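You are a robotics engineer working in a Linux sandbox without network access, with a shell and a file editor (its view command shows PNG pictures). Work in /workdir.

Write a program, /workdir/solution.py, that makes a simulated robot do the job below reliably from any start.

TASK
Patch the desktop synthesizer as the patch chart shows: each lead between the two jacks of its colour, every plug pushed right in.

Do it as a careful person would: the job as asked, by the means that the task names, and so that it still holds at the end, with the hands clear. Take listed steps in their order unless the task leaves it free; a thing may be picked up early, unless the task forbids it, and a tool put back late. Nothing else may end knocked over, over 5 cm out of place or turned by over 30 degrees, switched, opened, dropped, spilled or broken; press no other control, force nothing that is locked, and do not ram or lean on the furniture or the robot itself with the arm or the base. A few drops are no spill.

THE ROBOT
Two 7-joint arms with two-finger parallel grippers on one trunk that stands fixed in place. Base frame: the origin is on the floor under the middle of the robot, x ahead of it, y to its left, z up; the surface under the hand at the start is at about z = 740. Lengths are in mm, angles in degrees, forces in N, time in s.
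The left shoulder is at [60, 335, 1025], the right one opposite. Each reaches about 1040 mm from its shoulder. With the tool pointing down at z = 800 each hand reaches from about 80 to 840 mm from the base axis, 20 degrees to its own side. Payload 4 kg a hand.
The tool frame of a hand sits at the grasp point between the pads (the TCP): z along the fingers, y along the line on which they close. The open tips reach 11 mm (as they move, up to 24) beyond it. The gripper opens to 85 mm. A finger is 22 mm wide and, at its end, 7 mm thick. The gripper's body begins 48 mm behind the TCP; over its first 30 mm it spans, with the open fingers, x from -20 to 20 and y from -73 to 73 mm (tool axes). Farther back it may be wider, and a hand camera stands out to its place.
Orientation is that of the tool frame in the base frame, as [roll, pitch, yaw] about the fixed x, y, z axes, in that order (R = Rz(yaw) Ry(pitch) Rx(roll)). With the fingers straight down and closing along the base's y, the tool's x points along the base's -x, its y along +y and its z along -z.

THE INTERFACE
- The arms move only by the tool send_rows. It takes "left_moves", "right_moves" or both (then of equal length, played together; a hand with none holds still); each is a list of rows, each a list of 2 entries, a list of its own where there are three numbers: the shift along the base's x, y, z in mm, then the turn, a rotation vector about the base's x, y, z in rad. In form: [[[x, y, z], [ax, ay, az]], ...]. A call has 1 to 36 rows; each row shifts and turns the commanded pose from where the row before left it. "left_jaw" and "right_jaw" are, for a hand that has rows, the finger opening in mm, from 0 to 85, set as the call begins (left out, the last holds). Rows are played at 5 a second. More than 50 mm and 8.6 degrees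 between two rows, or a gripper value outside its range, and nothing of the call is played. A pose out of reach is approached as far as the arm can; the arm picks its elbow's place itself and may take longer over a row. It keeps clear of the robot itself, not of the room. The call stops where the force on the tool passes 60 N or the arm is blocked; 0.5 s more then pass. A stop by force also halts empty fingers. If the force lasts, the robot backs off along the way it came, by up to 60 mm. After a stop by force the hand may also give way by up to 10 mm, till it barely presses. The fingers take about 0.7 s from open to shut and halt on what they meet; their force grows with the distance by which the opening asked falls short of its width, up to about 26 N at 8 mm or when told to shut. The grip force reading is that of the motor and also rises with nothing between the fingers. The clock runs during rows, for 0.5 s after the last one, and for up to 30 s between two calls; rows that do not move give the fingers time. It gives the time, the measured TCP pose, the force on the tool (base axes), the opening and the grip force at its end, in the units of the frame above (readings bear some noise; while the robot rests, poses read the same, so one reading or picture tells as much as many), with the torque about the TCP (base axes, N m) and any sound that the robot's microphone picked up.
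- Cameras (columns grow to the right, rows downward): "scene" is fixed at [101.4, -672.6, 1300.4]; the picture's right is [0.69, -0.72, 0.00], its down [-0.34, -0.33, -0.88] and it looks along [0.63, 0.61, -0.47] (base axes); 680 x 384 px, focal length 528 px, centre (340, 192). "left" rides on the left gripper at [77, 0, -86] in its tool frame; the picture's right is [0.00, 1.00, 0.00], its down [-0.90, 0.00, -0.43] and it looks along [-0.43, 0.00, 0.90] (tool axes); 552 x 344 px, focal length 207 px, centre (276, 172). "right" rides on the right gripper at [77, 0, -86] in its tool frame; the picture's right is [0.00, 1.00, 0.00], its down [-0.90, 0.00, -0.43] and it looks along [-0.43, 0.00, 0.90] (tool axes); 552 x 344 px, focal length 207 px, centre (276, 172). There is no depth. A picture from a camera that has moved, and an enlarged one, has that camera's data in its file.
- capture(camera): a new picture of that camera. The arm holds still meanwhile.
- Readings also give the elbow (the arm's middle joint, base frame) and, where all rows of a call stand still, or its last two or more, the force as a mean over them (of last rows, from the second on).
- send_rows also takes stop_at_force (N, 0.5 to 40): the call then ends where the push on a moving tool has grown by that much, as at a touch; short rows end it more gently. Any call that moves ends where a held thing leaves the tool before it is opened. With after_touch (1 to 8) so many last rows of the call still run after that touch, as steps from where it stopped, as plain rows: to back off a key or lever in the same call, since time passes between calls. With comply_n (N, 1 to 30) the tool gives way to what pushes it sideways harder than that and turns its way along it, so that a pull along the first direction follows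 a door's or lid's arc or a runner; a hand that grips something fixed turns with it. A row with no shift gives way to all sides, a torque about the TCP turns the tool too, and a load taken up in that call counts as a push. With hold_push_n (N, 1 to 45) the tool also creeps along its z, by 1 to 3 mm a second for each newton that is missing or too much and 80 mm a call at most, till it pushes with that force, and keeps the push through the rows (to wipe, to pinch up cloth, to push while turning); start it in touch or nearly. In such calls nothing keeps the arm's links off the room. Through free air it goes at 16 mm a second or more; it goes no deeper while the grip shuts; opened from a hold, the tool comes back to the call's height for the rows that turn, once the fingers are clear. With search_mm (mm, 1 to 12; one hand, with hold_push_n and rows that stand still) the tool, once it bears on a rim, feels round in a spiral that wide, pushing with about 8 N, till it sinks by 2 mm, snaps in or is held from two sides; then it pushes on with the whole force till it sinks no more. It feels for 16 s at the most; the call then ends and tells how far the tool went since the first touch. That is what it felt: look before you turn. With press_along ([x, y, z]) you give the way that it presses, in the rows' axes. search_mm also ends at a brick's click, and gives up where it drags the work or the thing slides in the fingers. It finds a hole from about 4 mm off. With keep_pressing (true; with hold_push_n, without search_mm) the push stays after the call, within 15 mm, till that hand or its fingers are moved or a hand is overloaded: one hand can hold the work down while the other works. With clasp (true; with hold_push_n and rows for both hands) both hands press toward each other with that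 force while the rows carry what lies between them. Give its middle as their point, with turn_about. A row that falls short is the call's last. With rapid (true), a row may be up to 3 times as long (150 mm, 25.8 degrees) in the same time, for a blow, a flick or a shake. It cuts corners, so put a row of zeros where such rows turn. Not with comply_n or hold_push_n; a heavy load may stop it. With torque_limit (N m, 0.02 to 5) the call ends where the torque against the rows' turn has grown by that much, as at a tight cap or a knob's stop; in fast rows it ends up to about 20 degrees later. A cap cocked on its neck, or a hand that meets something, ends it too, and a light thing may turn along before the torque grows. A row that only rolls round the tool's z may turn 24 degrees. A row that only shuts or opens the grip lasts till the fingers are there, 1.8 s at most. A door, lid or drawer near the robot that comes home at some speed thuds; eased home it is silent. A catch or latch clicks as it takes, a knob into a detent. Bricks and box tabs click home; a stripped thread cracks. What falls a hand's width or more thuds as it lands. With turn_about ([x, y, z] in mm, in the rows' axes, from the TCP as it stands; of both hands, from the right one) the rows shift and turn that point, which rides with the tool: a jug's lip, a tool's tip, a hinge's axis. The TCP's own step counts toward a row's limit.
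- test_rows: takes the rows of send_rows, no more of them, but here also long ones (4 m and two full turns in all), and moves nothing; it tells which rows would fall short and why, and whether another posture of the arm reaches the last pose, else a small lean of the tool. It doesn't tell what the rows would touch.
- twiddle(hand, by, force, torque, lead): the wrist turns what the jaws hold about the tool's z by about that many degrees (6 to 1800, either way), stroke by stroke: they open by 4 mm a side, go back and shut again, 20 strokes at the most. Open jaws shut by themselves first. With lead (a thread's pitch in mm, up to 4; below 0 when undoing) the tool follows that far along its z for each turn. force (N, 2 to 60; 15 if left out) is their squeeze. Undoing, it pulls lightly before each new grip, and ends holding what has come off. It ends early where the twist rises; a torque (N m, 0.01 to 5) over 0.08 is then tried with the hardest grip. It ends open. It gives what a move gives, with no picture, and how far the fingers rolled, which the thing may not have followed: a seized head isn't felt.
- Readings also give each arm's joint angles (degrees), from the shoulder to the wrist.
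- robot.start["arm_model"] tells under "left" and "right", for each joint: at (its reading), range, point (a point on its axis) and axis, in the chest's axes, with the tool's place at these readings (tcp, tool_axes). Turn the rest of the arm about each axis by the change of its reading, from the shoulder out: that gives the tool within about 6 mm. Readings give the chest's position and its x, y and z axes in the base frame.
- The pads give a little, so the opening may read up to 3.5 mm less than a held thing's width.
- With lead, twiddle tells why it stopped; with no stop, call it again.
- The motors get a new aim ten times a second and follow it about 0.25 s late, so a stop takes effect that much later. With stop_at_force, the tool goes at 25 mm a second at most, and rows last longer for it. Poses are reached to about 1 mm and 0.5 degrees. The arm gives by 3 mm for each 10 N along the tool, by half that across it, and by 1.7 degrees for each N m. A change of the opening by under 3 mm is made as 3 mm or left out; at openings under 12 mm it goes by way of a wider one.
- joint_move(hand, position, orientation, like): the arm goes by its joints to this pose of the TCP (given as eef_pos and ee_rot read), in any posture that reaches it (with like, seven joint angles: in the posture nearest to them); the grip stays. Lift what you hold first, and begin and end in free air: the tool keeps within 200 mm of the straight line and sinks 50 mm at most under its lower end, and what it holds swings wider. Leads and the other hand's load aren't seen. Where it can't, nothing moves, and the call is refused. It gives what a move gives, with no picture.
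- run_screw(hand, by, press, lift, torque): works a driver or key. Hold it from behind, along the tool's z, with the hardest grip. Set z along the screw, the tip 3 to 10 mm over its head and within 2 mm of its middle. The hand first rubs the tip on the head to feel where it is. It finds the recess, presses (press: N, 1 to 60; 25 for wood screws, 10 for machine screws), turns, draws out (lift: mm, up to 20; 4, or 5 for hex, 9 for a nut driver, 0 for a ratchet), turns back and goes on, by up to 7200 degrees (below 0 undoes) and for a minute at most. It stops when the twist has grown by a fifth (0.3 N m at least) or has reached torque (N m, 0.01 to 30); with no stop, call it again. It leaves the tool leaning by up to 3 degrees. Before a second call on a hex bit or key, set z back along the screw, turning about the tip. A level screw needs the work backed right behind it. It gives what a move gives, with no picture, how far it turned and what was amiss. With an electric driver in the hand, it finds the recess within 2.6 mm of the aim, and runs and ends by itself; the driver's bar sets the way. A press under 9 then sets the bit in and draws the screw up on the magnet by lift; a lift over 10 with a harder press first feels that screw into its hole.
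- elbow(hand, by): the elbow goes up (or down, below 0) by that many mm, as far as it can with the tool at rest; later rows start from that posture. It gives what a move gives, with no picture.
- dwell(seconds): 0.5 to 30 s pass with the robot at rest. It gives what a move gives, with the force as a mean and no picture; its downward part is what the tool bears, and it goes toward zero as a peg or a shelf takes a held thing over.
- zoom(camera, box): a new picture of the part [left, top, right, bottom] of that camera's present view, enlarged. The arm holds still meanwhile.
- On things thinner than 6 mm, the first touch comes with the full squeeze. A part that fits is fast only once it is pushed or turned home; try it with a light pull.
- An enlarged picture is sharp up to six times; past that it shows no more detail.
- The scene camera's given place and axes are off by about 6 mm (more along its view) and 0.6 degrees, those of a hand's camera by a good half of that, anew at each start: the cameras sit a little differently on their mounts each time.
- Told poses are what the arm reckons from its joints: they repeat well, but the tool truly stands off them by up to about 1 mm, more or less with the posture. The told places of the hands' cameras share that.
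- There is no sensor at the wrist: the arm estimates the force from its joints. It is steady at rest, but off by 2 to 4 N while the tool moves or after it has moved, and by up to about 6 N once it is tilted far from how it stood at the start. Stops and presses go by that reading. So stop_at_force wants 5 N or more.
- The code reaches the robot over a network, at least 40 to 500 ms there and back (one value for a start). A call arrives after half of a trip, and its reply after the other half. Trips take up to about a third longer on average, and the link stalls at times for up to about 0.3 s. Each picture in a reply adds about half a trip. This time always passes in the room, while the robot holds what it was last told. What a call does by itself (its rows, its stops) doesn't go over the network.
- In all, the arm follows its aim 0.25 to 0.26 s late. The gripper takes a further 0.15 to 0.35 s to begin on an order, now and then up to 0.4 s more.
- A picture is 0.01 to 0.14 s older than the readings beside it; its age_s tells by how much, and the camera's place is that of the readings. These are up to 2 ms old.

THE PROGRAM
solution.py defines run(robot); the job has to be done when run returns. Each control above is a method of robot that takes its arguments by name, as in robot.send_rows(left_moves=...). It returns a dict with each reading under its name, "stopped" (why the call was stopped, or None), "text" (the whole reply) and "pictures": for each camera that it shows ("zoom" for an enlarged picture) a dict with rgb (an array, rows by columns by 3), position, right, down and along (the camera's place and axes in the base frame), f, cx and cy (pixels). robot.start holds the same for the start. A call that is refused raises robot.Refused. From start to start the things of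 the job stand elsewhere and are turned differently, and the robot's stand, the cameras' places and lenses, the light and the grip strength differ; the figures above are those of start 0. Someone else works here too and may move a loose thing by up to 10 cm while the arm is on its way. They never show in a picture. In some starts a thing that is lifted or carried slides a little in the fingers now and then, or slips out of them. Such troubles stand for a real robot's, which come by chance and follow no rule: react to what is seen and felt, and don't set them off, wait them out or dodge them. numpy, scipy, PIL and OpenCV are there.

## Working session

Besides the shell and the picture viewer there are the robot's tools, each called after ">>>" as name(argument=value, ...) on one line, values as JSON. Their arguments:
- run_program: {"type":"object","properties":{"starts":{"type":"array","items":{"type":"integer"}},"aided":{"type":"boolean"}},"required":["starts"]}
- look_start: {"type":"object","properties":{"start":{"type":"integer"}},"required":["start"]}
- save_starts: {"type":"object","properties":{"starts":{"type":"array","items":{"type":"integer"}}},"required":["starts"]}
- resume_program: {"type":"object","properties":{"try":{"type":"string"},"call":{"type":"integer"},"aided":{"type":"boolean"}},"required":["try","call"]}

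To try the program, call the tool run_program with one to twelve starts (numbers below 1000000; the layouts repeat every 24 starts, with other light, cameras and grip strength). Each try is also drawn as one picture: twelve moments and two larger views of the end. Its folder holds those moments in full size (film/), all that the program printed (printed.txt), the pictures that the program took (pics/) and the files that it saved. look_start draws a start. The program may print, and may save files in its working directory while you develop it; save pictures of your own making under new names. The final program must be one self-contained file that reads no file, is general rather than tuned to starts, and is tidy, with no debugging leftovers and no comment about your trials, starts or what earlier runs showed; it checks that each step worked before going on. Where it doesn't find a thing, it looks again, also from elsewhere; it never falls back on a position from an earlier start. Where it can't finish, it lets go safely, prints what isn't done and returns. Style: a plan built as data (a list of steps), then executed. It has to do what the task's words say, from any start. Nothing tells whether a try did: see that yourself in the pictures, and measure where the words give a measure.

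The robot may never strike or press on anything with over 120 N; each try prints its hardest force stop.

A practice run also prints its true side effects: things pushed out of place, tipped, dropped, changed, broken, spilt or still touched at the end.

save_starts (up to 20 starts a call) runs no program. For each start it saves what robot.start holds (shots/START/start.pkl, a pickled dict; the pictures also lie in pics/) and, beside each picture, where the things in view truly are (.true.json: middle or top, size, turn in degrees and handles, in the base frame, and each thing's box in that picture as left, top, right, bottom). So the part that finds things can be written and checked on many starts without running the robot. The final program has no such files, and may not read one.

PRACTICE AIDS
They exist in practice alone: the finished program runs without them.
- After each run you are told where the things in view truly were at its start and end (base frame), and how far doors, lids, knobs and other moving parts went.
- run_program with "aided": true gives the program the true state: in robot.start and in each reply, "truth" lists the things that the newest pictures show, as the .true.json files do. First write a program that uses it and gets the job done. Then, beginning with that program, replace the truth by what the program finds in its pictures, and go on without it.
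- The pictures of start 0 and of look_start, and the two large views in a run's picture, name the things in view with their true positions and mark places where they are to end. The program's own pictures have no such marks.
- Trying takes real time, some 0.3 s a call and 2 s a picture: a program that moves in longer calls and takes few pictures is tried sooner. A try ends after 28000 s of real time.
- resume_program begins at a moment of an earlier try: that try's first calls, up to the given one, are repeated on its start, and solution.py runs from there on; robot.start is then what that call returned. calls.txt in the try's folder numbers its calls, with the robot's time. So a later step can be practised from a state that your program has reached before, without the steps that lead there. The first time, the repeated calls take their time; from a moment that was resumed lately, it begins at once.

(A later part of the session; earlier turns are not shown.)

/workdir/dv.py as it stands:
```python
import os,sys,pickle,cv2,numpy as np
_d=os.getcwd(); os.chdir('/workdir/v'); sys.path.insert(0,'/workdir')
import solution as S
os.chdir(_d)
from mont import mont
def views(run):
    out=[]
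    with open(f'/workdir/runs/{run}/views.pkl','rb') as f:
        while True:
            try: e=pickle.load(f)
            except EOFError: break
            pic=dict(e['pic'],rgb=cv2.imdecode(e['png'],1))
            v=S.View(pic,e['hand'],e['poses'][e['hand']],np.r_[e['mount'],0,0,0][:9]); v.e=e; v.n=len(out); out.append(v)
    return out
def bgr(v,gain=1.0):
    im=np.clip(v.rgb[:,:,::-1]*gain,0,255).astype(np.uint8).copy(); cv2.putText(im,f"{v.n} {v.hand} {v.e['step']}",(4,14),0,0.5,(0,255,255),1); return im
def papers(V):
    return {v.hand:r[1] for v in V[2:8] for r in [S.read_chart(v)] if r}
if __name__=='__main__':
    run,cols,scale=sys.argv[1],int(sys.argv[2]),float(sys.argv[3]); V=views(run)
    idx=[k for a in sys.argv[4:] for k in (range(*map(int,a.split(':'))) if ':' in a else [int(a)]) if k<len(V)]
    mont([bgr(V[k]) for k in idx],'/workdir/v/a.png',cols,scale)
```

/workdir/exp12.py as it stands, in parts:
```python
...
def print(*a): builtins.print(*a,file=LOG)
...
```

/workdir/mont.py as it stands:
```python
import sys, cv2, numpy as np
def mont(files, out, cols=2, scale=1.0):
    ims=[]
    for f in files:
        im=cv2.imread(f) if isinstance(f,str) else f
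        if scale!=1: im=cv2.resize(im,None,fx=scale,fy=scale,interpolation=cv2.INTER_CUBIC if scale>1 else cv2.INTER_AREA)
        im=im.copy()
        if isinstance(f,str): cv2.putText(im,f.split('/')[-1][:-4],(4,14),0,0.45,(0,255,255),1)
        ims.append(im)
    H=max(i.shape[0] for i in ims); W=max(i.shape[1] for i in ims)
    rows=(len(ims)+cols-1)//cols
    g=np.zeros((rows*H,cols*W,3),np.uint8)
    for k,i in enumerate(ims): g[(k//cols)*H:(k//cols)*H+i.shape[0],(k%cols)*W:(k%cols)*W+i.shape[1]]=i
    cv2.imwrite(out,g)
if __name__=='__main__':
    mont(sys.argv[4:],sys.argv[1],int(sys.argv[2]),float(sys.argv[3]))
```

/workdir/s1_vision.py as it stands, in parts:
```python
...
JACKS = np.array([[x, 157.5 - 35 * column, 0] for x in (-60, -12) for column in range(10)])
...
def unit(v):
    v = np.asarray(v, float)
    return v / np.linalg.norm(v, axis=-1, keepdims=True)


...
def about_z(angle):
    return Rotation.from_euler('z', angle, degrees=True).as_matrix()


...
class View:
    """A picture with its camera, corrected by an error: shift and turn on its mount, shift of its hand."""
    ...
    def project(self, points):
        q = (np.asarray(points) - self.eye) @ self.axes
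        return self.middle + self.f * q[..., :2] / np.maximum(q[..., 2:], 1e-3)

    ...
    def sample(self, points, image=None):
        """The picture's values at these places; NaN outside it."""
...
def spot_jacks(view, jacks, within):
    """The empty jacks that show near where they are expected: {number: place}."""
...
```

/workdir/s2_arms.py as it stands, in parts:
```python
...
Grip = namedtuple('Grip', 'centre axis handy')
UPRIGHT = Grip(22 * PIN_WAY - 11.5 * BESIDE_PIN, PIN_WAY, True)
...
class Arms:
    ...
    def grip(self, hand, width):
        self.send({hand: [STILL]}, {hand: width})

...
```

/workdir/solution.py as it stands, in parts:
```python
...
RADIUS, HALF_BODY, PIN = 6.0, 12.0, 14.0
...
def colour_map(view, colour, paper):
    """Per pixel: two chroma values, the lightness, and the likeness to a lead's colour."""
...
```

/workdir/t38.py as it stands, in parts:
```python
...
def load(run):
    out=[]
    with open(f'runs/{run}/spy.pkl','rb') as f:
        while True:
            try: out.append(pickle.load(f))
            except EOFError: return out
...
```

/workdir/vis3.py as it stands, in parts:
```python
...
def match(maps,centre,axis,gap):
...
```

```bash
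cd /workdir; grep -n "def rim_height" -B2 -A48 s1_vision.py; grep -n "^def \|^class " s1_vision.py; grep -n "UNPLUG" -A60 runs/052_start271/log.txt | grep -v "^.*pic " | cut -c1-260 | sed -n 12,60p
```

```text
395-
396-
397:def rim_height(view, jack):
398-    """How far the plug in a jack stands out, by the light rim round its top; None where no rim shows."""
399-    light = np.log(view.rgb.sum(-1, keepdims=True) + 10)
400-    arc = np.array([heading(bearing(view.eye - jack) + angle) for angle in range(-50, 51, 10)])
401-    outs = np.arange(-4, 10, 0.1)
402-    rim, below = (view.sample(jack + radius * arc + (2 * HALF_BODY - down + outs[:, None, None]) * UP, light)[..., 0]
403-                  for radius, down in ((RADIUS - 0.7, 0.1), (RADIUS - 0.1, 1.8)))
404-    step = np.percentile(np.nan_to_num(rim - below), 35, axis=1)
405-    return float(outs[step.argmax()]) if step.max() > 0.55 else None
406-
407-
408-def rim_score(view, image, centre, axis):
409-    """How clearly the lit rim round a plug's top shows, which it does even where its side is lost in shade."""
410-    top, axis = (centre - HALF_BODY * axis)[..., None, :], axis[..., None, :]
411-    across = unit(np.cross(axis, view.eye - top))
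412-    angles = np.radians(np.arange(-120, 121, 15))[:, None]
413-    arc = np.sin(angles) * across + np.cos(angles) * np.cross(across, axis)
414-    rim, around = (view.sample(top + radius * arc, image) for radius in (RADIUS - 0.9, RADIUS + 1.2))
415-    return np.percentile(np.nan_to_num(rim[..., 3] * ramp(rim[..., 2] - around[..., 2], 0, 0.08)), 30, axis=-1)
416-
417-
418-def hanging_plug(beside, above, guess):
419-    """The plug that hangs near the guess, from the colour maps of a view from beside it and one from above."""
420-    def score(centre, axis, gap):
421-        tilt = np.linalg.norm(axis + UP, axis=-1)
422-        return (plug_score([beside, above], centre, axis, gap) + 0.2 * rim_score(*above, centre, axis)
423-                - 0.03 * ramp(tilt, 0.04, 0.2))
424-
425-    def best(centres, axes, gap):
426-        centres, axes = np.broadcast_arrays(centres[:, None], unit(axes))
427-        k = np.unravel_index(score(centres, axes, gap).argmax(), centres.shape[:2])
428-        return centres[k], axes[k]
429-
430-    level, upright = np.arange(-80, 81, 4.), np.arange(-48, 49, 4.)
431-    points = guess + np.stack(np.meshgrid(level, level, upright), -1).reshape(-1, 3)
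432-    like = sum(np.nan_to_num(view.sample(points, image)[:, 3]) for view, image in (beside, above))
433-    points = points[np.argsort(-like)[:6000]]
434-    points = points[np.argsort(-plug_score([beside, above], points, np.tile(-UP, (len(points), 1)), 3.))[:600]]
435-    axes = [-UP] + [0.45 * heading(angle) - UP for angle in range(0, 360, 45)]
436-    rough = fit_plug(score, *best(points, axes, 3.), 2.5 * np.eye(3), 0.08 * np.eye(3)[:2])
437-    sight = rough.centre + np.outer(np.arange(-40, 41), unit(rough.centre - beside[0].eye))
438-    return fit_plug(score, *best(sight, [-UP, rough.axis], 1.5), np.eye(3), 0.05 * np.eye(3)[:2])
42:def unit(v):
47:def ramp(x, low, high):
51:def about_z(angle):
55:def heading(angle):
59:def bearing(v):
63:def grid(centre, yaw, half_x, half_y, step):
70:class View:
106:def find_panel(views):
126:def paper_colour(view, centre, yaw):
133:def jack_response(view, points, step):
144:def find_jack_rows(views, centre, yaw, empty):
162:def spot_jacks(view, jacks, within):
176:def settle(views, centre, yaw, empty):
189:def spot_fingertips(view):
210:def adjust(views, finger_views, centre, yaw):
246:def chart_corners(view):
263:def read_chart(view):
301:def chroma(rgb):
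306:def unclipped(view, ink, paper):
314:def colour_map(view, colour, paper):
326:def outline(eye, centre, axis, gap):
343:def plug_score(maps, centre, axis, gap):
355:def fit_plug(score, centre, axis, shifts, tilts):
369:def lying_plugs(maps, centre, half_x, half_y):
397:def rim_height(view, jack):
408:def rim_score(view, image, centre, axis):
418:def hanging_plug(beside, above, guess):
476-call 273
477-   t 530.4 R 1697.5 l [631.6, 119.3, 1026.5] [179.7, 25.0, 154.7] F [-1.6, 0.8, 0.6] w 11.6 q [-15, 38, -61, 81, 44, 57, 154]
478-   t 530.4 R 1697.5 r [631.2, -40.9, 1024.5] [180.0, 24.9, -155.0] F [-1.4, -1.9, 1.0] w 10.8 q [1, 38, -50, 75, 40, 57, 152]
479-   t 532.4 R 1705.1 r [511.7, -65.4, 1134.8] [179.9, 34.6, -154.8] F [-1.1, -2.5, -0.6] w 10.8 q [-18, 12, -62, 93, 26, 49, 154]
480-   t 534.7 R 1713.3 l [545.8, -27.8, 1023.2] [-179.8, 34.7, 128.1] F [-0.1, 2.5, -1.1] w 11.6 q [-11, 39, -70, 93, 49, 42, 160]
481-   t 534.7 R 1713.3 r [511.4, -65.1, 1224.9] [179.9, 34.9, -155.2] F [-1.6, -2.1, 0.6] w 10.8 q [-18, 12, -64, 78, 23, 64, 158]
482-   t 536.1 R 1716.5 l [545.9, -27.5, 1023.3] [-179.8, 34.7, 128.1] F [0.2, 2.6, -0.9] w 46.0 q [-11, 39, -70, 93, 49, 42, 161]
483-   t 537.7 R 1720.0 l [485.6, 51.2, 1083.8] [180.0, 35.1, 128.1] F [0.3, 1.1, -1.1] w 46.0 q [-35, 36, -94, 101, 46, 49, 162]
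486-hanging pink Plug(centre=array([552.06, -23.22, 955.02]), axis=array([-0.52,  0.24, -0.82]), score=0.810316746731599) off [-19.99  37.09  24.06]
489-hanging pink Plug(centre=array([552.11, -23.18, 955.  ]), axis=array([-0.51,  0.24, -0.83]), score=0.8114319454630216) off [-19.94  37.14  24.04]
490-   t 546.1 R 1736.4 l [539.4, 33.9, 1028.8] [-160.3, 21.8, 114.7] F [0.6, -0.1, 0.3] w 46.0 q [0, 86, -143, 66, 88, 117, 175]
491-   !! None ['left hand out of reach, approached as far as the arm can: row 5 (row 5: joint 6, 7 at its end (1 is at the shoulder); short by 4.0 mm and 1.0 degrees)']
492-SETBACK a hand did not get where it was sent
493-   t 549.2 R 1744.4 l [540.9, 294.6, 1021.1] [180.0, 25.0, -179.9] F [1.1, 0.4, 0.2] w 46.0 q [-42, 63, -115, 105, 81, 96, 110]
494-===== catch pink
495-call 286
496-   t 551.6 R 1750.3 l [506.2, 23.3, 1053.2] [179.6, 35.1, 127.7] F [0.3, 2.0, -0.2] w 46.0 q [-16, 68, -118, 101, 84, 84, 140]
499-hanging pink Plug(centre=array([550.31, -24.56, 952.56]), axis=array([-0.51,  0.24, -0.82]), score=0.8358141937851906) off [-21.84  35.76  21.7 ]
502-hanging pink Plug(centre=array([550.33, -24.59, 952.67]), axis=array([-0.52,  0.24, -0.82]), score=0.831345195074876) off [-21.82  35.72  21.82]
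503-   t 560.0 R 1769.0 l [544.4, 22.4, 1016.9] [-161.1, 21.8, 115.0] F [0.8, 2.5, 0.9] w 46.0 q [1, 87, -141, 67, 89, 116, 175]
504-   !! None ['left hand out of reach, approached as far as the arm can: row 6 (row 6: joint 6, 7 at its end (1 is at the shoulder); short by 11.0 mm and 6.0 degrees)']
505-SETBACK a hand did not get where it was sent
506-   t 562.9 R 1776.0 l [540.2, 294.7, 1020.6] [-179.8, 25.1, -179.5] F [-0.3, 2.1, 0.2] w 46.0 q [-42, 63, -115, 105, 81, 96, 110]
507-===== catch pink
508-call 295
509-   t 565.3 R 1781.1 l [506.7, 23.0, 1003.6] [179.6, 34.9, 127.6] F [1.9, 1.0, -0.6] w 46.0 q [-17, 72, -114, 106, 89, 81, 137]
512-hanging pink Plug(centre=array([550.74, -25.31, 952.87]), axis=array([-0.49,  0.19, -0.85]), score=0.7934902223944664) off [-21.3   34.9   21.91]
515-hanging pink Plug(centre=array([550.63, -25.31, 952.86]), axis=array([-0.49,  0.19, -0.85]), score=0.803014424641927) off [-21.42  34.9   21.91]
516-   t 573.2 R 1801.3 l [544.7, 23.4, 996.1] [-161.0, 23.6, 114.7] F [1.2, 1.1, 0.6] w 46.0 q [1, 91, -144, 70, 92, 116, 176]
517-   !! None ['left hand out of reach, approached as far as the arm can: row 6 (row 6: joint 6, 7 at its end (1 is at the shoulder); short by 10.0 mm and 8.0 degrees)']
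518-SETBACK a hand did not get where it was sent
519-   t 576.3 R 1808.8 l [540.8, 293.9, 1021.9] [-179.9, 25.0, -179.9] F [-0.3, 0.3, 0.4] w 46.0 q [-41, 63, -115, 105, 81, 96, 110]
520-===== catch pink
521-call 304
522-   t 578.7 R 1814.7 l [485.1, 50.2, 1083.5] [179.6, 35.1, 127.9] F [1.1, 1.7, 0.0] w 46.0 q [-20, 65, -123, 102, 80, 88, 140]
525-hanging pink Plug(centre=array([550.42, -24.66, 952.58]), axis=array([-0.51,  0.24, -0.82]), score=0.8189283331235249) off [-21.63  35.65  21.62]
--
709:SUMMARY  yel 9 pS-1 h0.1  yer 11 pS4 h1.7 RE px1 px1 h2.5 AGAIN -18 0 POP  yer 7 pS-1 h-0.7  pul 9 pS0 h0.0  pur 10 pS2 h-0.8  rel 8 pS1 h-0.4  rer 2 (5.2) 9 px7 pS-1 h-0.4  whr 10 pS2 h-0.3  whl 10 pS1 h0.5  grl 11 pS-1 h-0.4  grr 8 pS3 h-1.0  pir 9 pS5 h
```

```bash
cd /workdir; cat > t60.py <<'E'
import re,glob,sys,cv2,numpy as np,pickle
from dv import *
# pictures taken just above the jack, with what followed
out=[]
for run in sorted(glob.glob('runs/052_*')+glob.glob('runs/051_*')+glob.glob('runs/050_*')):
    L=open(run+'/log.txt').read().split('\n'); name=run.split('/')[1]
    want=[]
    for i,l in enumerate(L):
        m=re.match(r'SAY  (ye|pu|re|wh|gr|pi|bl|or)([lr])\b(.*)',l)
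        if m:
            j=i
            while j>0 and not L[j].startswith('  pic'): j-=1
            if i-j>4: continue
            n=int(L[j].split()[1]); rest=[m.group(3).strip()]
            for k in range(i+1,min(len(L),i+200)):
                if L[k].startswith('SETBACK'): rest.append('X'); break
                if L[k].startswith('SAY'):
                    rest.append(L[k][4:].strip())
                    if rest[-1][:1] in 'hA' or L[k].startswith('SAY  '): break
            want.append((n,m.group(1)+m.group(2),' '.join(rest).strip()))
    raw=[]
    with open(run+'/views.pkl','rb') as f:
        while True:
            try: raw.append(pickle.load(f))
            except EOFError: break
    for n,tag,rest in want:
        if n<len(raw): out.append((name,n,tag,rest,raw[n]))
pickle.dump(out,open('above.pkl','wb')); print(len(out))
E
python3 t60.py; cat > t61.py <<'E'
from dv import *
A=pickle.load(open('/workdir/above.pkl','rb'))
def view(e):
    v=S.View(dict(e['pic'],rgb=cv2.imdecode(e['png'],1)),e['hand'],e['poses'][e['hand']],np.r_[e['mount'],0,0,0][:9]); v.e=e; return v
def tile(a):
    name,n,tag,rest,e=a; v=view(e); p,ax=v.tool
    tip=p+ax@(S.UPRIGHT.centre+S.TO_TIP*S.PIN_WAY)
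    c=v.project(tip); im=np.clip(v.rgb[:,:,::-1]*1.3,0,255).astype(np.uint8)
    M=np.array([[1.6,0,120-1.6*c[0]],[0,1.6,190-1.6*c[1]]]); im=cv2.warpAffine(im,M,(240,330))
    cv2.line(im,(90,190),(100,190),(0,255,0),1); cv2.line(im,(140,190),(150,190),(0,255,0),1)
    cv2.putText(im,f"{name[:3]} {name[-3:]} {n} {tag}",(2,12),0,0.45,(0,255,255),1); cv2.putText(im,rest[:30],(2,325),0,0.42,(0,255,255),1); return im
if __name__=='__main__':
    sel=[a for a in A if a[0][:3]=='052' and (len(a[3])>24)]
    print(len(sel)); mont([tile(a) for a in sel[:24]],'/workdir/v/a.png',6,1)
E
python3 t61.py
```

```text
623
16
```

View /workdir/v/a.png

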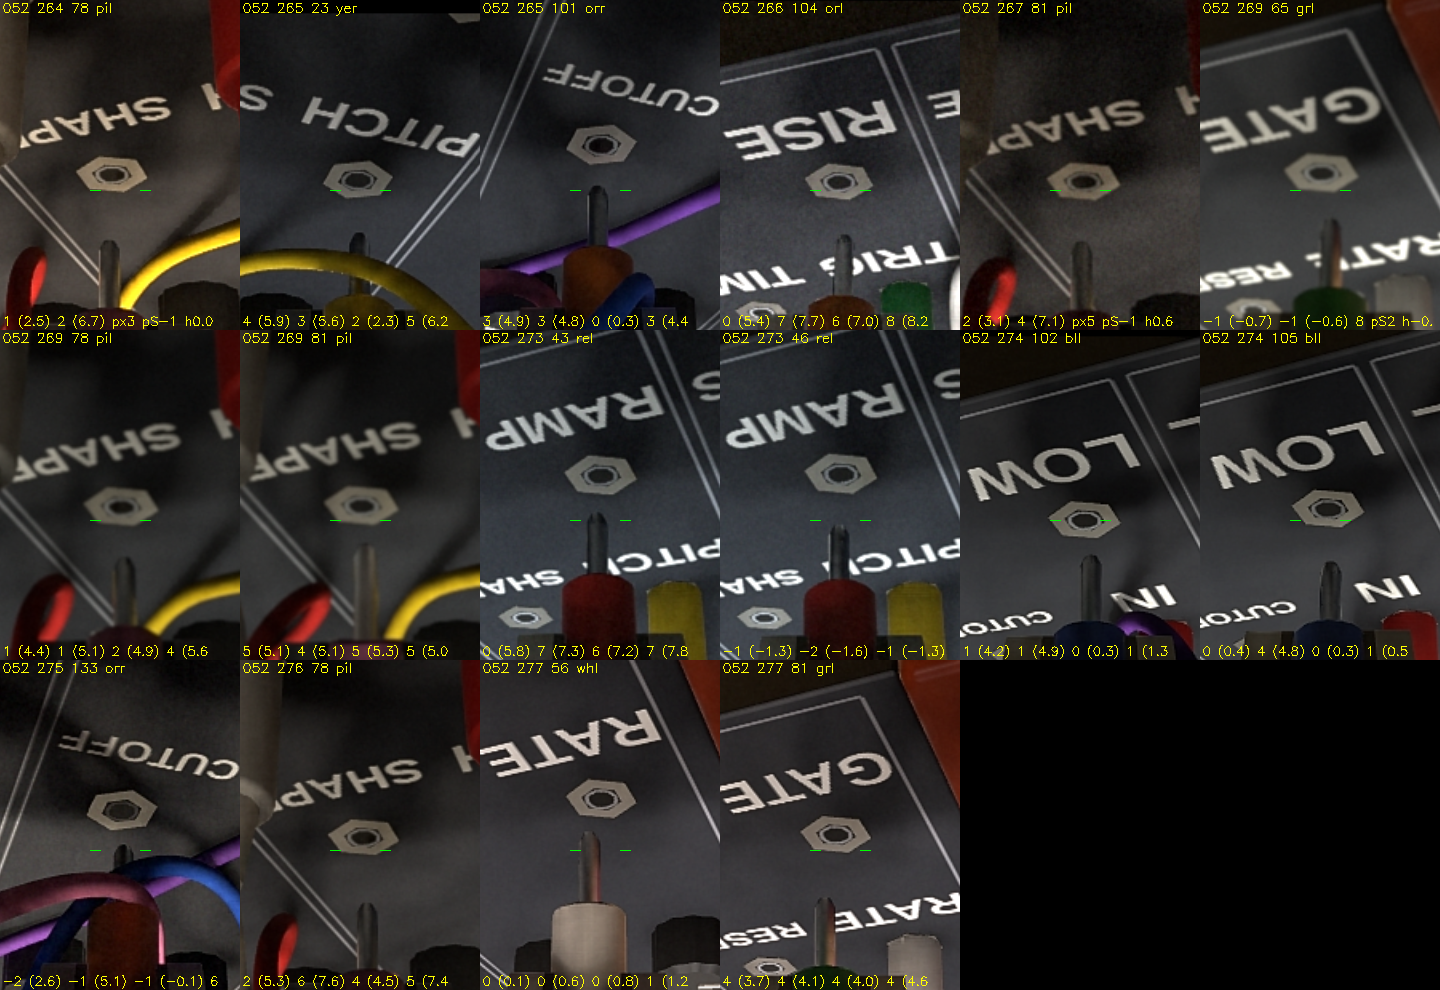

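```bash
cd /workdir; sed -n 133,244p s1_vision.py; cat > t62.py <<'E'
import re,glob
from dv import *
A=pickle.load(open('/workdir/above.pkl','rb'))
def view(e):
    v=S.View(dict(e['pic'],rgb=cv2.imdecode(e['png'],1)),e['hand'],e['poses'][e['hand']],np.r_[e['mount'],0,0,0][:9]); v.e=e; return v
B=[]
cache={}
for name,n,tag,rest,e in A:
    if name not in cache:
        st=[]
        with open(f'runs/{name}/states.pkl','rb') as f:
            while True:
                try: st.append(pickle.load(f))
                except EOFError: break
        k=-1; m={}
        for l in open(f'runs/{name}/log.txt'):
            if l.startswith('====='): k+=1
            elif l.startswith('  pic'): m[int(l.split()[1])]=k
        cache={name:(st,m)}
    st,m=cache[name]; s=st[m[n]]
    state=s[1]; 
    if e['hand'] not in state['held']: continue
    g=state['held'][e['hand']]; grip=S.Grip(*g[1:])
    jacks=state['centre']+S.JACKS@S.about_z(state['yaw']).T
    p,ax=e['poses'][e['hand']]; tip=p+ax@(grip.centre+S.TO_TIP*grip.axis)
    j=int(np.argmin(np.linalg.norm(jacks-tip,axis=1)))
    B.append(dict(name=name,n=n,tag=tag,rest=rest,e=e,grip=tuple(grip),jacks=jacks,j=j,tip=tip,setb=sum(state['setbacks'].values())))
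pickle.dump(B,open('above2.pkl','wb')); print(len(B))
E
python3 t62.py
```

```text
def jack_response(view, points, step):
    """How much each point of a grid looks like a dark hole in a nut."""
    r = np.hypot(*np.mgrid[-8:8.01:step, -8:8.01:step])
    ring = (ramp(r, 1.5, 2.3) * (1 - 0.65 * ramp(r, 5.1, 5.9))).astype(np.float32)
    grey = np.sqrt(view.sample(points).sum(-1))
    smooth = cv2.GaussianBlur(np.nan_to_num(grey), (0, 0), 0.5 / step)
    response = np.pad(cv2.matchTemplate(smooth, ring, cv2.TM_CCOEFF_NORMED), len(ring) // 2)
    response[cv2.dilate(np.isnan(grey).astype(np.uint8), np.ones_like(ring, np.uint8)) > 0] = 0
    return response


def find_jack_rows(views, centre, yaw, empty):
    """Middle and yaw at which the empty jacks fit the pictures, or None."""
    points = grid(centre, yaw, 110, 200, 0.5)
    response = np.max([jack_response(view, points, 0.5) for view in views], 0)
    response = np.clip(cv2.dilate(response, np.ones((7, 7), np.uint8)), 0, 1) ** 2
    dx, dy = np.mgrid[-25:25.1, -14:14.1]
    best, pose = 0.3, None
    for turn in np.arange(-4, 4.1, 0.5):
        jacks = JACKS[empty] @ about_z(turn).T
        i = np.rint((dx[..., None] + jacks[:, 0] + 110) * 2).astype(int)
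        j = np.rint((dy[..., None] + jacks[:, 1] + 200) * 2).astype(int)
        score = cv2.blur(response[i, j].mean(-1), (3, 3))
        k = np.unravel_index(score.argmax(), score.shape)
        if score[k] > best:
            best, pose = score[k], (centre + about_z(yaw) @ [dx[k], dy[k], 0], yaw + turn)
    return pose


def spot_jacks(view, jacks, within):
    """The empty jacks that show near where they are expected: {number: place}."""
    found = {}
    for number, jack in enumerate(jacks):
        if unit(view.eye - jack)[2] < 0.4:
            continue
        points = grid(jack, 0, 8 + within, 8 + within, 0.25)
        response = jack_response(view, points, 0.25)
        k = np.unravel_index(response.argmax(), response.shape)
        if response[k] > 0.72 and np.abs(points[k] - jack).max() < within - 0.5:
            found[number] = points[k]
    return found


def settle(views, centre, yaw, empty):
    """Middle and yaw refined on the empty jacks that show, or None where too few do."""
    expected = centre + JACKS @ about_z(yaw).T
    seen = [(number, place) for view in views for number, place in spot_jacks(view, expected, 4).items() if number in empty]
    note('settle', [n for n, _ in seen])  #dev
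    if len({number for number, _ in seen}) < 3:
        return None
    numbers, places = map(list, zip(*seen))
    x = least_squares(lambda x: (x[:2] + (JACKS[numbers] @ about_z(x[2]).T - places)[:, :2]).ravel(),
                      [*centre[:2], yaw], loss='soft_l1').x
    return np.r_[x[:2], centre[2]], x[2]


def spot_fingertips(view):
    """Inner corners of the open fingertips, dark against the board: [(true place, pixel)]."""
    position, axes = view.tool
    light = cv2.GaussianBlur(view.rgb.max(-1), (0, 0), 0.7)[..., None]
    y, z = np.mgrid[-12:12:0.2, -12:12:0.2]
    shifts = np.stack([0 * y, y, z], -1).reshape(-1, 1, 3)
    found = []
    for side in (1, -1):
        corner = OPEN_FINGERTIP * [1, side, 1]
        steps = []
        for along, outward in ((np.outer([1, 1.5, 2], [0, side, 0]), [0, 0, 0.45]),
                               (np.outer([3, 6, 9, 12, 15], [-1, 0, 0]), [0, -0.45 * side, 0])):
            outer, inner = (np.nan_to_num(view.sample(position + (corner + along + shifts + way) @ axes.T, light)[..., 0])
                            for way in (np.array(outward), -np.array(outward)))
            steps.append(((outer - inner) / (outer + inner + 20)).mean(-1))
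        score = sum(steps) + np.minimum(*steps)
        if score.max() > 0.8:
            found.append((position + axes @ corner, view.project(position + axes @ (corner + shifts[score.argmax(), 0]))))
    return found


def adjust(views, finger_views, centre, yaw):
    """Fits the panel's pose and the errors of both cameras to the jacks and fingertips seen."""
    expected = centre + JACKS @ about_z(yaw).T
    seen = [spot_jacks(view, expected, 16) for view in views]
    if any(sum(len(s) >= 4 for v, s in zip(views, seen) if v.hand == hand) < 2 for hand in ('left', 'right')):
        return None
    pixels = [view.project(np.reshape(list(s.values()), (-1, 3))) for view, s in zip(views, seen)]
    tips = [(view, place, pixel) for view in finger_views for place, pixel in spot_fingertips(view)]

    def off(view, places, pixel):
        distance = np.linalg.norm(places - view.eye, axis=-1, keepdims=True)
        error = ((view.project(places) - pixel) * distance / view.f / 0.25).ravel()
        return error / (1 + (error / 3) ** 2) ** 0.25

    def errors(x):
        return {'left': x[4:13], 'right': x[13:22]}

    def misfit(x):
        error = errors(x)
        jacks = x[:3] + JACKS @ about_z(x[3]).T
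        terms = [own / np.repeat([2.5, 0.3, 0.8], 3) for own in error.values()]
        for view, numbers, pixel, slack in zip(views, seen, pixels, x[22:].reshape(-1, 6)):
            view.correct(error[view.hand] + np.r_[0, 0, 0, slack])
            terms += [slack / np.repeat([0.05, 0.25], 3), off(view, jacks[list(numbers)], pixel)]
        for view, place, pixel in tips:
            view.correct(error[view.hand])
            terms.append(off(view, place + error[view.hand][6:], pixel))
        return np.concatenate(terms)

    x = least_squares(misfit, np.r_[centre, yaw, np.zeros(18 + 6 * len(views))]).x
    note('adjust', [len(s) for s in seen], len(tips), misfit(x)[-8:], x[:22], misfit(x).std())  #dev
    return (x[:3], x[3], errors(x)) if misfit(x).std() < 1.2 else None


# ---------------------------------------------------------------- the chart
623
```

```bash
cd /workdir; cat > t63.py <<'E'
from dv import *
import re
B=pickle.load(open('/workdir/above2.pkl','rb'))
def view(e):
    v=S.View(dict(e['pic'],rgb=cv2.imdecode(e['png'],1)),e['hand'],e['poses'][e['hand']],np.r_[e['mount'],0,0,0][:9]); v.e=e; return v
def outcome(b):
    t=b['rest'].split()
    try: d=int(t[0])
    except: return '?'
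    if d>=6 or (len(t)>1 and t[1].startswith('p')): return 'hit'
    if len(t)>1 and t[1].startswith('(') and float(t[1][1:-1])>6 and t[2].startswith('p'): return 'near'
    return 'miss'
if __name__=='__main__':
    R=[]
    for b in B:
        v=view(b['e']); p,ax=v.tool; jack=b['jacks'][b['j']]
        s=S.spot_jacks(v,[jack],4)
        side=ax[:,1]; ahead=S.unit(ax[:,2]*[1,1,0])
        if s:
            off=s[0]-b['tip']; R.append((b['tag'],outcome(b),off@ahead,off@side,b['name'],b['rest'][:50],b['j'],b['setb']))
    print(len(R),len(B))
    for hand in 'lr':
        for o in ('hit','near','miss'):
            x=np.array([(r[2],r[3]) for r in R if r[0][2]==hand and r[1]==o])
            if len(x): print(hand,o,len(x),x.mean(0).round(2),x.std(0).round(2), np.abs(x).mean(0).round(2))
    for tag in sorted({r[0] for r in R}):
        x=np.array([(r[2],r[3]) for r in R if r[0]==tag]); os_=[r[1] for r in R if r[0]==tag]
        print(tag,len(x),x.mean(0).round(2),x.std(0).round(2),[os_.count(o) for o in ('hit','near','miss')])
    for r in R:
        if r[1]=='miss' and r[4][:3]=='052': print(r[0],round(r[2],1),round(r[3],1),*r[4:])
E
python3 t63.py
```

```text
575 623
l hit 206 [0.49 0.12] [0.62 0.7 ] [0.63 0.58]
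l near 10 [0.75 0.27] [0.63 0.57] [0.79 0.51]
l miss 90 [0.2 0.2] [0.69 0.74] [0.57 0.61]
r hit 231 [ 0.16 -0.05] [1.09 0.6 ] [0.67 0.48]
r near 7 [ 0.25 -0.03] [0.49 0.45] [0.5  0.32]
r miss 31 [ 0.29 -0.2 ] [0.7  0.59] [0.58 0.46]
bll 32 [0.6  0.18] [0.76 0.64] [21, 1, 10]
blr 28 [0.26 0.  ] [0.44 0.51] [22, 2, 4]
grl 41 [ 0.32 -0.1 ] [0.68 0.83] [28, 2, 11]
grr 29 [ 0.08 -0.21] [0.63 0.62] [26, 0, 3]
orl 27 [0.42 0.07] [0.6 0.8] [19, 0, 8]
orr 27 [-0.  -0.2] [0.64 0.67] [23, 0, 4]
pil 47 [0.25 0.28] [0.49 0.63] [17, 4, 26]
pir 46 [ 0.32 -0.08] [0.86 0.58] [37, 0, 9]
pul 35 [0.47 0.45] [0.62 0.64] [25, 1, 9]
pur 35 [ 0.49 -0.1 ] [0.53 0.57] [31, 1, 3]
rel 48 [ 0.4  -0.09] [0.69 0.66] [36, 0, 12]
rer 33 [ 0.47 -0.01] [0.51 0.46] [31, 0, 2]
whl 40 [0.46 0.06] [0.69 0.61] [31, 1, 8]
whr 34 [0.39 0.08] [0.65 0.64] [27, 3, 4]
yel 36 [0.46 0.38] [0.65 0.62] [29, 1, 6]
yer 37 [-0.62 -0.05] [2.11 0.63] [34, 1, 2]
pil 0.1 -1.1 052_start264 1 (2.5) 2 (6.7) px3 pS-1 h0.0 13 0
orl 0.6 -0.8 052_start264 3 (3.4) 10 px1 pS-4 h0.2 4 0
yer 0.1 -0.5 052_start265 4 (5.9) 3 (5.6) 2 (2.3) 5 (6.2) px8 pS2 h1.9 12 0
orr 0.2 0.2 052_start265 3 (4.9) 3 (4.8) 0 (0.3) 3 (4.4) 1 (0.9) 1 (3.5) 1  17 0
orl 0.9 -0.0 052_start266 0 (5.4) 7 (7.7) 6 (7.0) 8 (8.2) X 4 0
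grl 1.1 -1.1 052_start267 3 (3.1) 10 pS3 h-0.2 0 0
pil 0.4 0.5 052_start267 2 (3.1) 4 (7.1) px5 pS-1 h0.6 13 0
bll 0.8 0.0 052_start267 2 (2.3) 10 pS2 h-0.1 6 0
blr 0.2 -0.2 052_start267 1 (0.9) 8 pS1 h-0.6 18 0
orl 0.3 0.1 052_start267 2 (2.3) 10 pS4 h-0.4 4 0
grl 0.4 0.1 052_start269 -1 (-0.7) -1 (-0.6) 8 pS2 h-0.3 0 0
pil 0.2 -0.0 052_start269 1 (4.4) 1 (5.1) 2 (4.9) 4 (5.6) 1 (5.3) 3 (5.4) 1  13 0
pil -0.1 0.2 052_start269 5 (5.1) 4 (5.1) 5 (5.3) 5 (5.0) 4 (5.1) 5 (5.4) 5  13 1
rer -0.1 0.0 052_start271 2 (5.2) 9 px7 pS-1 h-0.4 16 0
grl 0.5 -1.6 052_start272 3 (6.0) px3 px-1 h? 0 0
pul 1.0 0.1 052_start273 1 (1.1) 8 pS1 h-0.2 5 0
pur 0.7 -0.5 052_start273 4 (3.7) 11 pS2 h-0.1 19 0
rel 0.7 0.2 052_start273 0 (5.8) 7 (7.3) 6 (7.2) 7 (7.8) 6 (7.2) 6 (7.7) 7  2 0
rel 0.7 0.3 052_start273 -1 (-1.3) -2 (-1.6) -1 (-1.3) -1 (-1.4) -1 (-0.9)  2 1
yel -0.2 0.4 052_start274 1 (0.9) 8 pS2 h-0.2 1 0
pul 1.0 0.4 052_start274 1 (0.7) 8 pS3 h-0.2 5 0
grl -1.6 1.8 052_start274 2 (5.6) 8 (8.2) X 0 2
bll 2.4 0.8 052_start274 1 (4.2) 1 (4.9) 0 (0.3) 1 (1.3) 0 (0.4) 0 (0.4) 0  6 3
bll 0.3 1.2 052_start274 0 (0.4) 4 (4.8) 0 (0.3) 1 (0.5) 0 (0.3) 0 (0.3) 0  6 4
pil 0.5 0.9 052_start276 2 (5.3) 6 (7.6) 4 (4.5) 5 (7.4) 4 (7.3) 6 (7.0) 3  13 0
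whl -0.0 0.3 052_start277 0 (0.1) 0 (0.6) 0 (0.8) 1 (1.2) 1 (1.8) 2 (2.3) 2  10 0
whr 1.1 -0.0 052_start277 1 (1.2) 9 pS3 h-0.5 3 2
grl -0.7 -0.7 052_start277 4 (3.7) 4 (4.1) 4 (4.0) 4 (4.6) 4 (4.8) 4 (4.9) 5  0 2
```

```bash
cd /workdir; cat > t64.py <<'E'
from t63 import *
def tile(b,extra=None):
    v=view(b['e']); p,ax=v.tool; g=S.Grip(*b['grip']); axis=ax@g.axis; side=ax[:,1]; tip=b['tip']
    u,w=np.meshgrid(np.arange(-12,12,0.125),np.arange(12,-30,-0.125))
    im=np.nan_to_num(v.sample(tip+u[...,None]*side+w[...,None]*axis)); im=np.clip(255*(im/255)**0.6,0,255).astype(np.uint8)[:,:,::-1].copy()
    f=lambda a,c:(int((a+12)*8),int((12-c)*8))
    for s in (-1,1):
        cv2.line(im,f(s*4,0),f(s*6,0),(0,255,0),1); cv2.line(im,f(s*7,-14),f(s*9,-14),(0,255,0),1)
    cv2.line(im,f(0,3),f(0,5),(0,255,0),1)
    if extra is not None: cv2.drawMarker(im,f(*extra[:2]),(0,0,255),cv2.MARKER_CROSS,12,1)
    cv2.putText(im,f"{b['name'][:3]} {b['name'][-3:]} {b['tag']}"+(f" {extra[2]:.2f}" if extra is not None else ''),(2,12),0,0.45,(0,255,255),1); cv2.putText(im,b['rest'][:24],(2,330),0,0.42,(0,255,255),1); return im
if __name__=='__main__':
    sel=[b for b in B if b['name'][:3]=='052' and outcome(b)=='miss'][:24]+[b for b in B if b['name'][:3]=='052' and outcome(b)=='hit'][::17][:8]
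    mont([tile(b) for b in sel],'/workdir/v/a.png',8,1)
E
python3 t64.py
```

```text
(no output)
```

View /workdir/v/a.png

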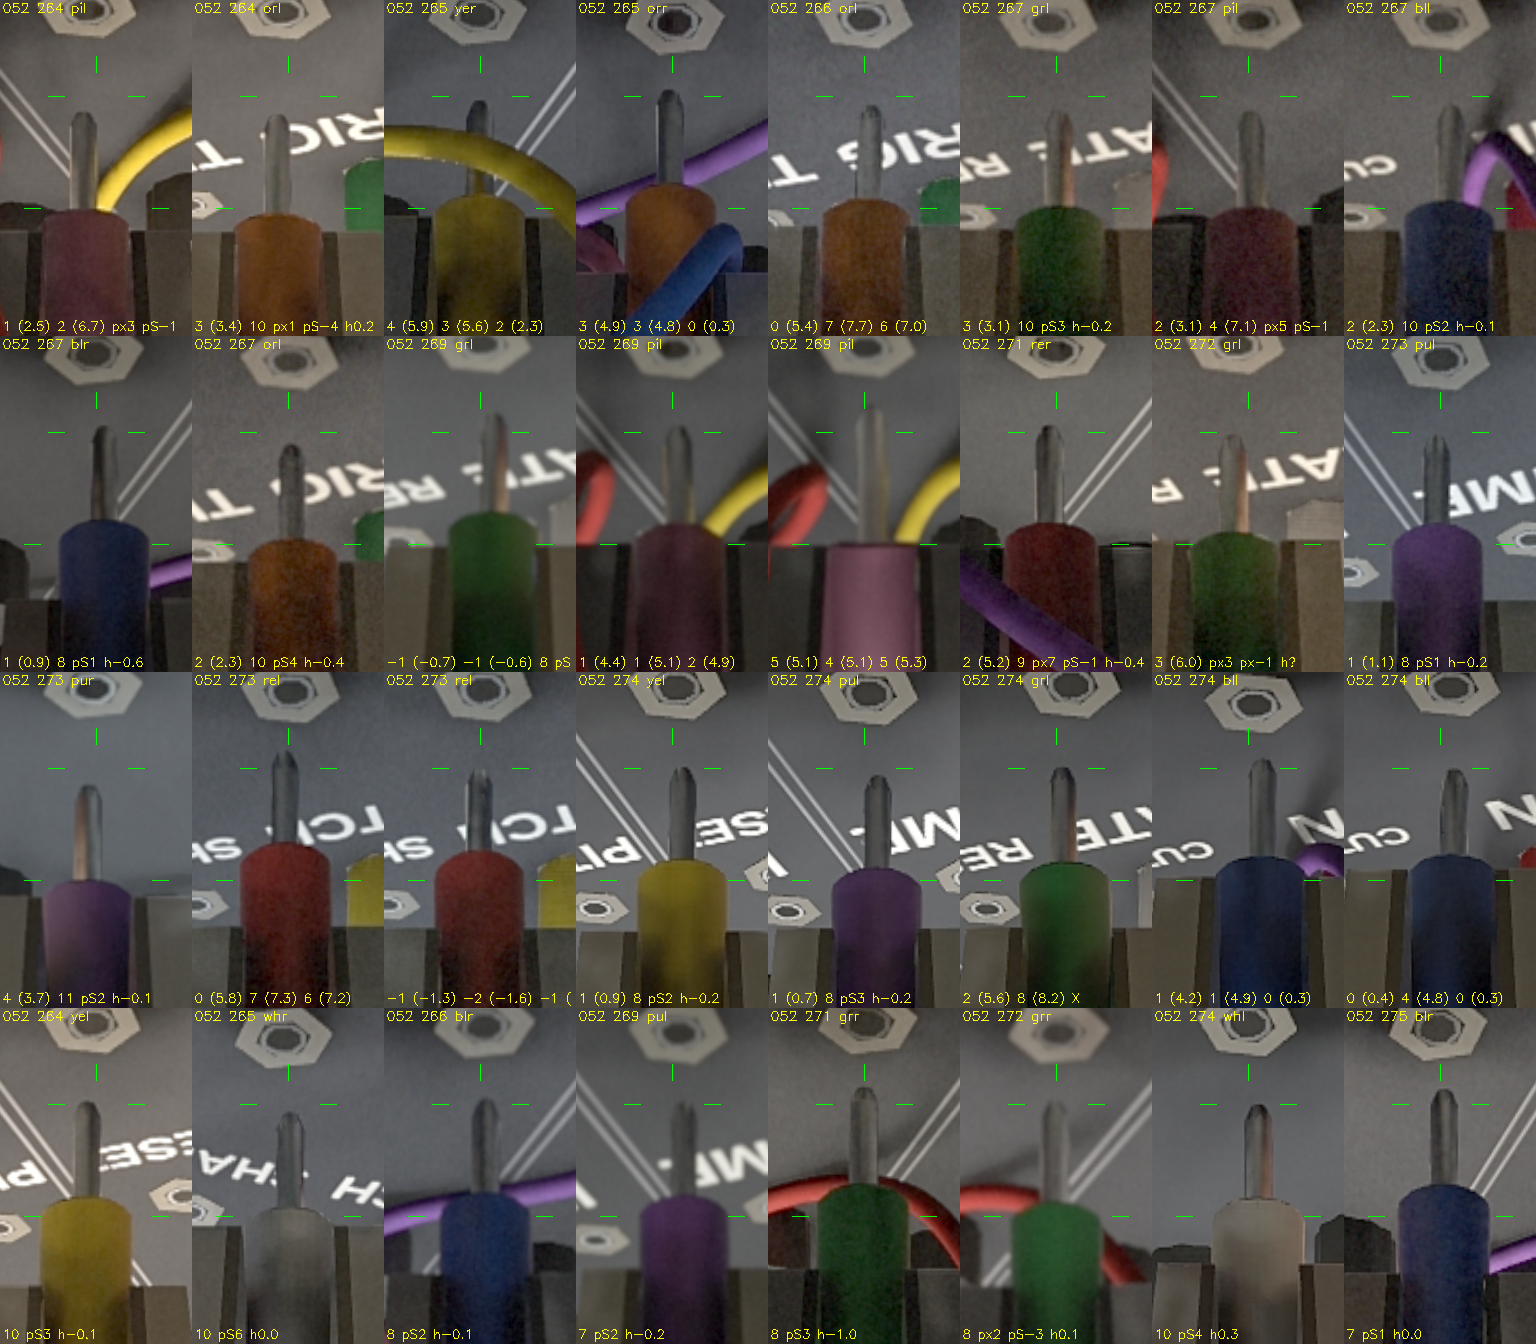

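```bash
cd /workdir; sed -n 299,394p s1_vision.py
```

```text
def chroma(rgb):
    r, g, b = np.moveaxis(np.asarray(rgb), -1, 0)
    return ((r - g) / 2 ** .5 + 1j * (r + g - 2 * b) / 6 ** .5) / (r + g + b + 0.03)


def unclipped(view, ink, paper):
    """The picture relative to the paper, with overexposed channels raised to what this ink would give."""
    rgb = cv2.GaussianBlur(view.rgb, (0, 0), 0.8)
    sound, rgb = rgb < 245, rgb / paper
    shade = np.where(sound.any(-1), (rgb * sound).sum(-1) / ((ink * sound).sum(-1) + 1e-6), (rgb / ink).max(-1))[..., None]
    return np.where(sound | (shade > 1.3), rgb, np.maximum(rgb, shade * ink))


def colour_map(view, colour, paper):
    """Per pixel: two chroma values, the lightness, and the likeness to a lead's colour."""
    rgb = unclipped(view, np.array(INKS[colour]), paper)
    tint, light = chroma(rgb), rgb.mean(-1)
    if colour == 'white':
        like = ramp(abs(tint), 0.075, 0.04) * ramp(light, 0.2, 0.45)
    else:
        q = tint / chroma(INKS[colour])
        like = ramp(abs(np.angle(q)), 0.40, 0.22) * ramp(abs(q), 0.38, 0.6) * ramp(rgb.max(-1), 0.03, 0.08)
    return np.dstack([tint.real, tint.imag, 0.12 * np.log(light + 0.05), like]).astype(np.float32)


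def outline(eye, centre, axis, gap):
    """Points in a plug's body, just inside its outline and just outside, as seen from the eye."""
    centre, axis = centre[..., None, :], axis[..., None, :]
    sight = unit(centre - eye)
    across = unit(np.cross(axis, sight))
    ahead, depth = np.cross(sight, across), np.cross(across, axis)
    depth = depth * np.sign(np.sum(depth * ahead, -1, keepdims=True))

    def place(table):
        return centre + table[:, :1] * axis + table[:, 1:] * across

    end = np.sign(RIMS[:, :1])
    edge = np.concatenate([place(SIDES), place(RIMS) + end * depth * np.sqrt(RADIUS ** 2 - RIMS[:, 1:] ** 2)], -2)
    outward = np.concatenate([np.sign(SIDES[:, 1:]) * across, end * ahead], -2)
    return place(CORE), edge - gap * outward, edge + gap * outward


def plug_score(maps, centre, axis, gap):
    """How well plugs at these poses explain the pictures, about 0.5 to 0.8 for a true one."""
    total = 0
    for view, image in maps:
        core, inner, outer = (view.sample(points, image) for points in outline(view.eye, centre, axis, gap))
        own = core[..., :3].mean(-2, keepdims=True)
        step = np.linalg.norm(outer[..., :3] - own, axis=-1) - np.linalg.norm(inner[..., :3] - own, axis=-1)
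        parts = np.nan_to_num(step / (abs(step) + 0.04)) @ (PARTS / PARTS.sum(0))
        total = total + np.nan_to_num(core[..., 3]).mean(-1) * (0.6 * parts.mean(-1) + 0.4 * parts.min(-1))
    return total / len(maps)


def fit_plug(score, centre, axis, shifts, tilts):
    """Refines a plug's pose by a score; shifts and tilts span how far off its centre and axis may be."""
    shifts, tilts = np.reshape(shifts, (-1, 3)), np.reshape(tilts, (-1, 3))
    rng, k = np.random.default_rng(0), len(shifts)
    mean = np.zeros(k + len(tilts))
    spread = np.eye(len(mean))
    for gap in np.geomspace(2.0, 0.6, 9):
        x = rng.multivariate_normal(mean, spread, 400)
        best = x[np.argsort(-score(centre + x[:, :k] @ shifts, unit(axis + x[:, k:] @ tilts), gap))[:40]]
        mean, spread = best.mean(0), 1.5 * np.cov(best.T).reshape(spread.shape) + 0.05 * spread
    centre, axis = centre + mean[:k] @ shifts, unit(axis + mean[k:] @ tilts)
    return Plug(centre, axis, float(score(centre, axis, 1.5)))


def lying_plugs(maps, centre, half_x, half_y):
    """Plugs that lie level at the height of this centre and near it, the clearest first."""
    view, image = maps[0]
    points = grid(centre, 0, half_x, half_y, 1.5)
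    like = np.nan_to_num(view.sample(points, image)[..., 3])
    x, y = np.mgrid[-18:19, -18:19] * 1.5
    angles, responses = np.arange(0, 360, 15), []
    for angle in angles:
        c, s, _ = heading(angle)
        along, across = x * c + y * s, abs(y * c - x * s)
        inside = (abs(along) < 12) & (across < 5.5) | (along <= -12) & (along > -22) & (across < 2.5)
        around = ((abs(along + 1) < 21) & (across < 11) & ~((abs(along) < 14) & (across < 7.5))
                  & ~((along < 0) & (across < 5)))
        responses.append(cv2.filter2D(like, -1, (inside / inside.sum() - around / around.sum()).astype(np.float32)))
    response, turn, found = np.max(responses, 0), np.argmax(responses, 0), []
    for _ in range(5):
        k = np.unravel_index(response.argmax(), response.shape)
        if response[k] < 0.3:
            break
        response[np.linalg.norm(points - points[k], axis=-1) < 11] = 0
        axis = heading(angles[turn[k]])
        plug = max((fit_plug(partial(plug_score, maps), points[k], way * axis, 2 * np.eye(3)[:2], 0.15 * np.cross(UP, axis))
                    for way in (1, -1)), key=lambda p: p.score)
        if plug.score > 0.3 and all(np.linalg.norm(plug.centre - p.centre) > 10 for p in found):
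            found.append(plug)
    return sorted(found, key=lambda p: -p.score)
```

```bash
cd /workdir; cat > t65.py <<'E'
from t64 import *
from solution import *
COL={c[:2]:c for c in S.INKS}
def held_tip(view, image, tip, axis):
    across = unit(np.cross(axis, view.eye - tip))
    near = np.cross(across, axis)
    def edges(pairs):
        return np.array([[tip + back * axis + aside * across + front * near for back, aside, front in pair] for pair in pairs])
    pin = edges([((-back, 1.3 * side, 0), (-back, 2.2 * side, 0)) for back in (2, 4, 6, 8) for side in (1, -1)]
                + [((-0.4, aside, 0.6), (0.7, aside, 0.6)) for aside in (-0.6, 0, 0.6)])
    body = edges([((-PIN - back, 5 * side, 0), (-PIN - back, 6.4 * side, 0)) for back in (2, 5, 8) for side in (1, -1)]
                 + [((-PIN - 0.6, aside, np.sqrt(33 - aside ** 2)), (-PIN + 0.6, aside, np.sqrt(33 - aside ** 2))) for aside in (-4.5, -3, 0, 3, 4.5)])
    along, aside = np.mgrid[-9:9.01:0.2, -4:4.01:0.2]
    shifts = (along[..., None] * axis + aside[..., None] * across).reshape(-1, 3)
    seen = np.nan_to_num(view.sample(shifts[:, None, None] + np.concatenate([pin, body]), image))
    step = np.linalg.norm(seen[..., 0, :3] - seen[..., 1, :3], axis=-1)
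    step = step / (step + 0.03)
    like = seen[:, len(pin):, 0, 3] - seen[:, len(pin):, 1, 3]
    score = step.mean(-1) + 0.5 * like.mean(-1)
    k = score.argmax()
    return shifts[k], score[k]
if __name__=='__main__':
    import time; t=time.time(); pap={}
    for b in B:
        if b['name'] not in pap:
            with open(f"runs/{b['name']}/states.pkl",'rb') as f:
                for _ in range(3): st=pickle.load(f)
            pap[b['name']]=st[1]['paper']
        v=view(b['e']); p,ax=v.tool; g=S.Grip(*b['grip']); axis=ax@g.axis
        b['paper']=pap[b['name']][v.hand]
        d,s=held_tip(v,colour_map(v,COL[b['tag'][:2]],b['paper']),b['tip'],axis)
        b['u'],b['w'],b['s']=d@ax[:,1],d@axis,s
        sp=S.spot_jacks(v,[b['jacks'][b['j']]],4)
        b['jo']=None if not sp else ((sp[0]-b['tip'])@unit(ax[:,2]*[1,1,0]),(sp[0]-b['tip'])@ax[:,1])
        b['el']=np.degrees(np.arcsin(unit(v.eye-b['tip'])[2]))
    print(time.time()-t); pickle.dump(B,open('above2.pkl','wb'))
    print(np.percentile([b['s'] for b in B],[1,5,10,25,50,90]))
    sel=sorted(B,key=lambda b:b['s']); sel=sel[:48:3]+sorted(B,key=lambda b:-abs(b['w']))[:32:2]
    mont([tile(b,(b['u'],b['w'],b['s'])) for b in sel],'/workdir/v/a.png',8,0.9)
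E
python3 t65.py
```

```text
46.9946403503418
[0.55 0.6  0.69 0.84 0.99 1.23]
```

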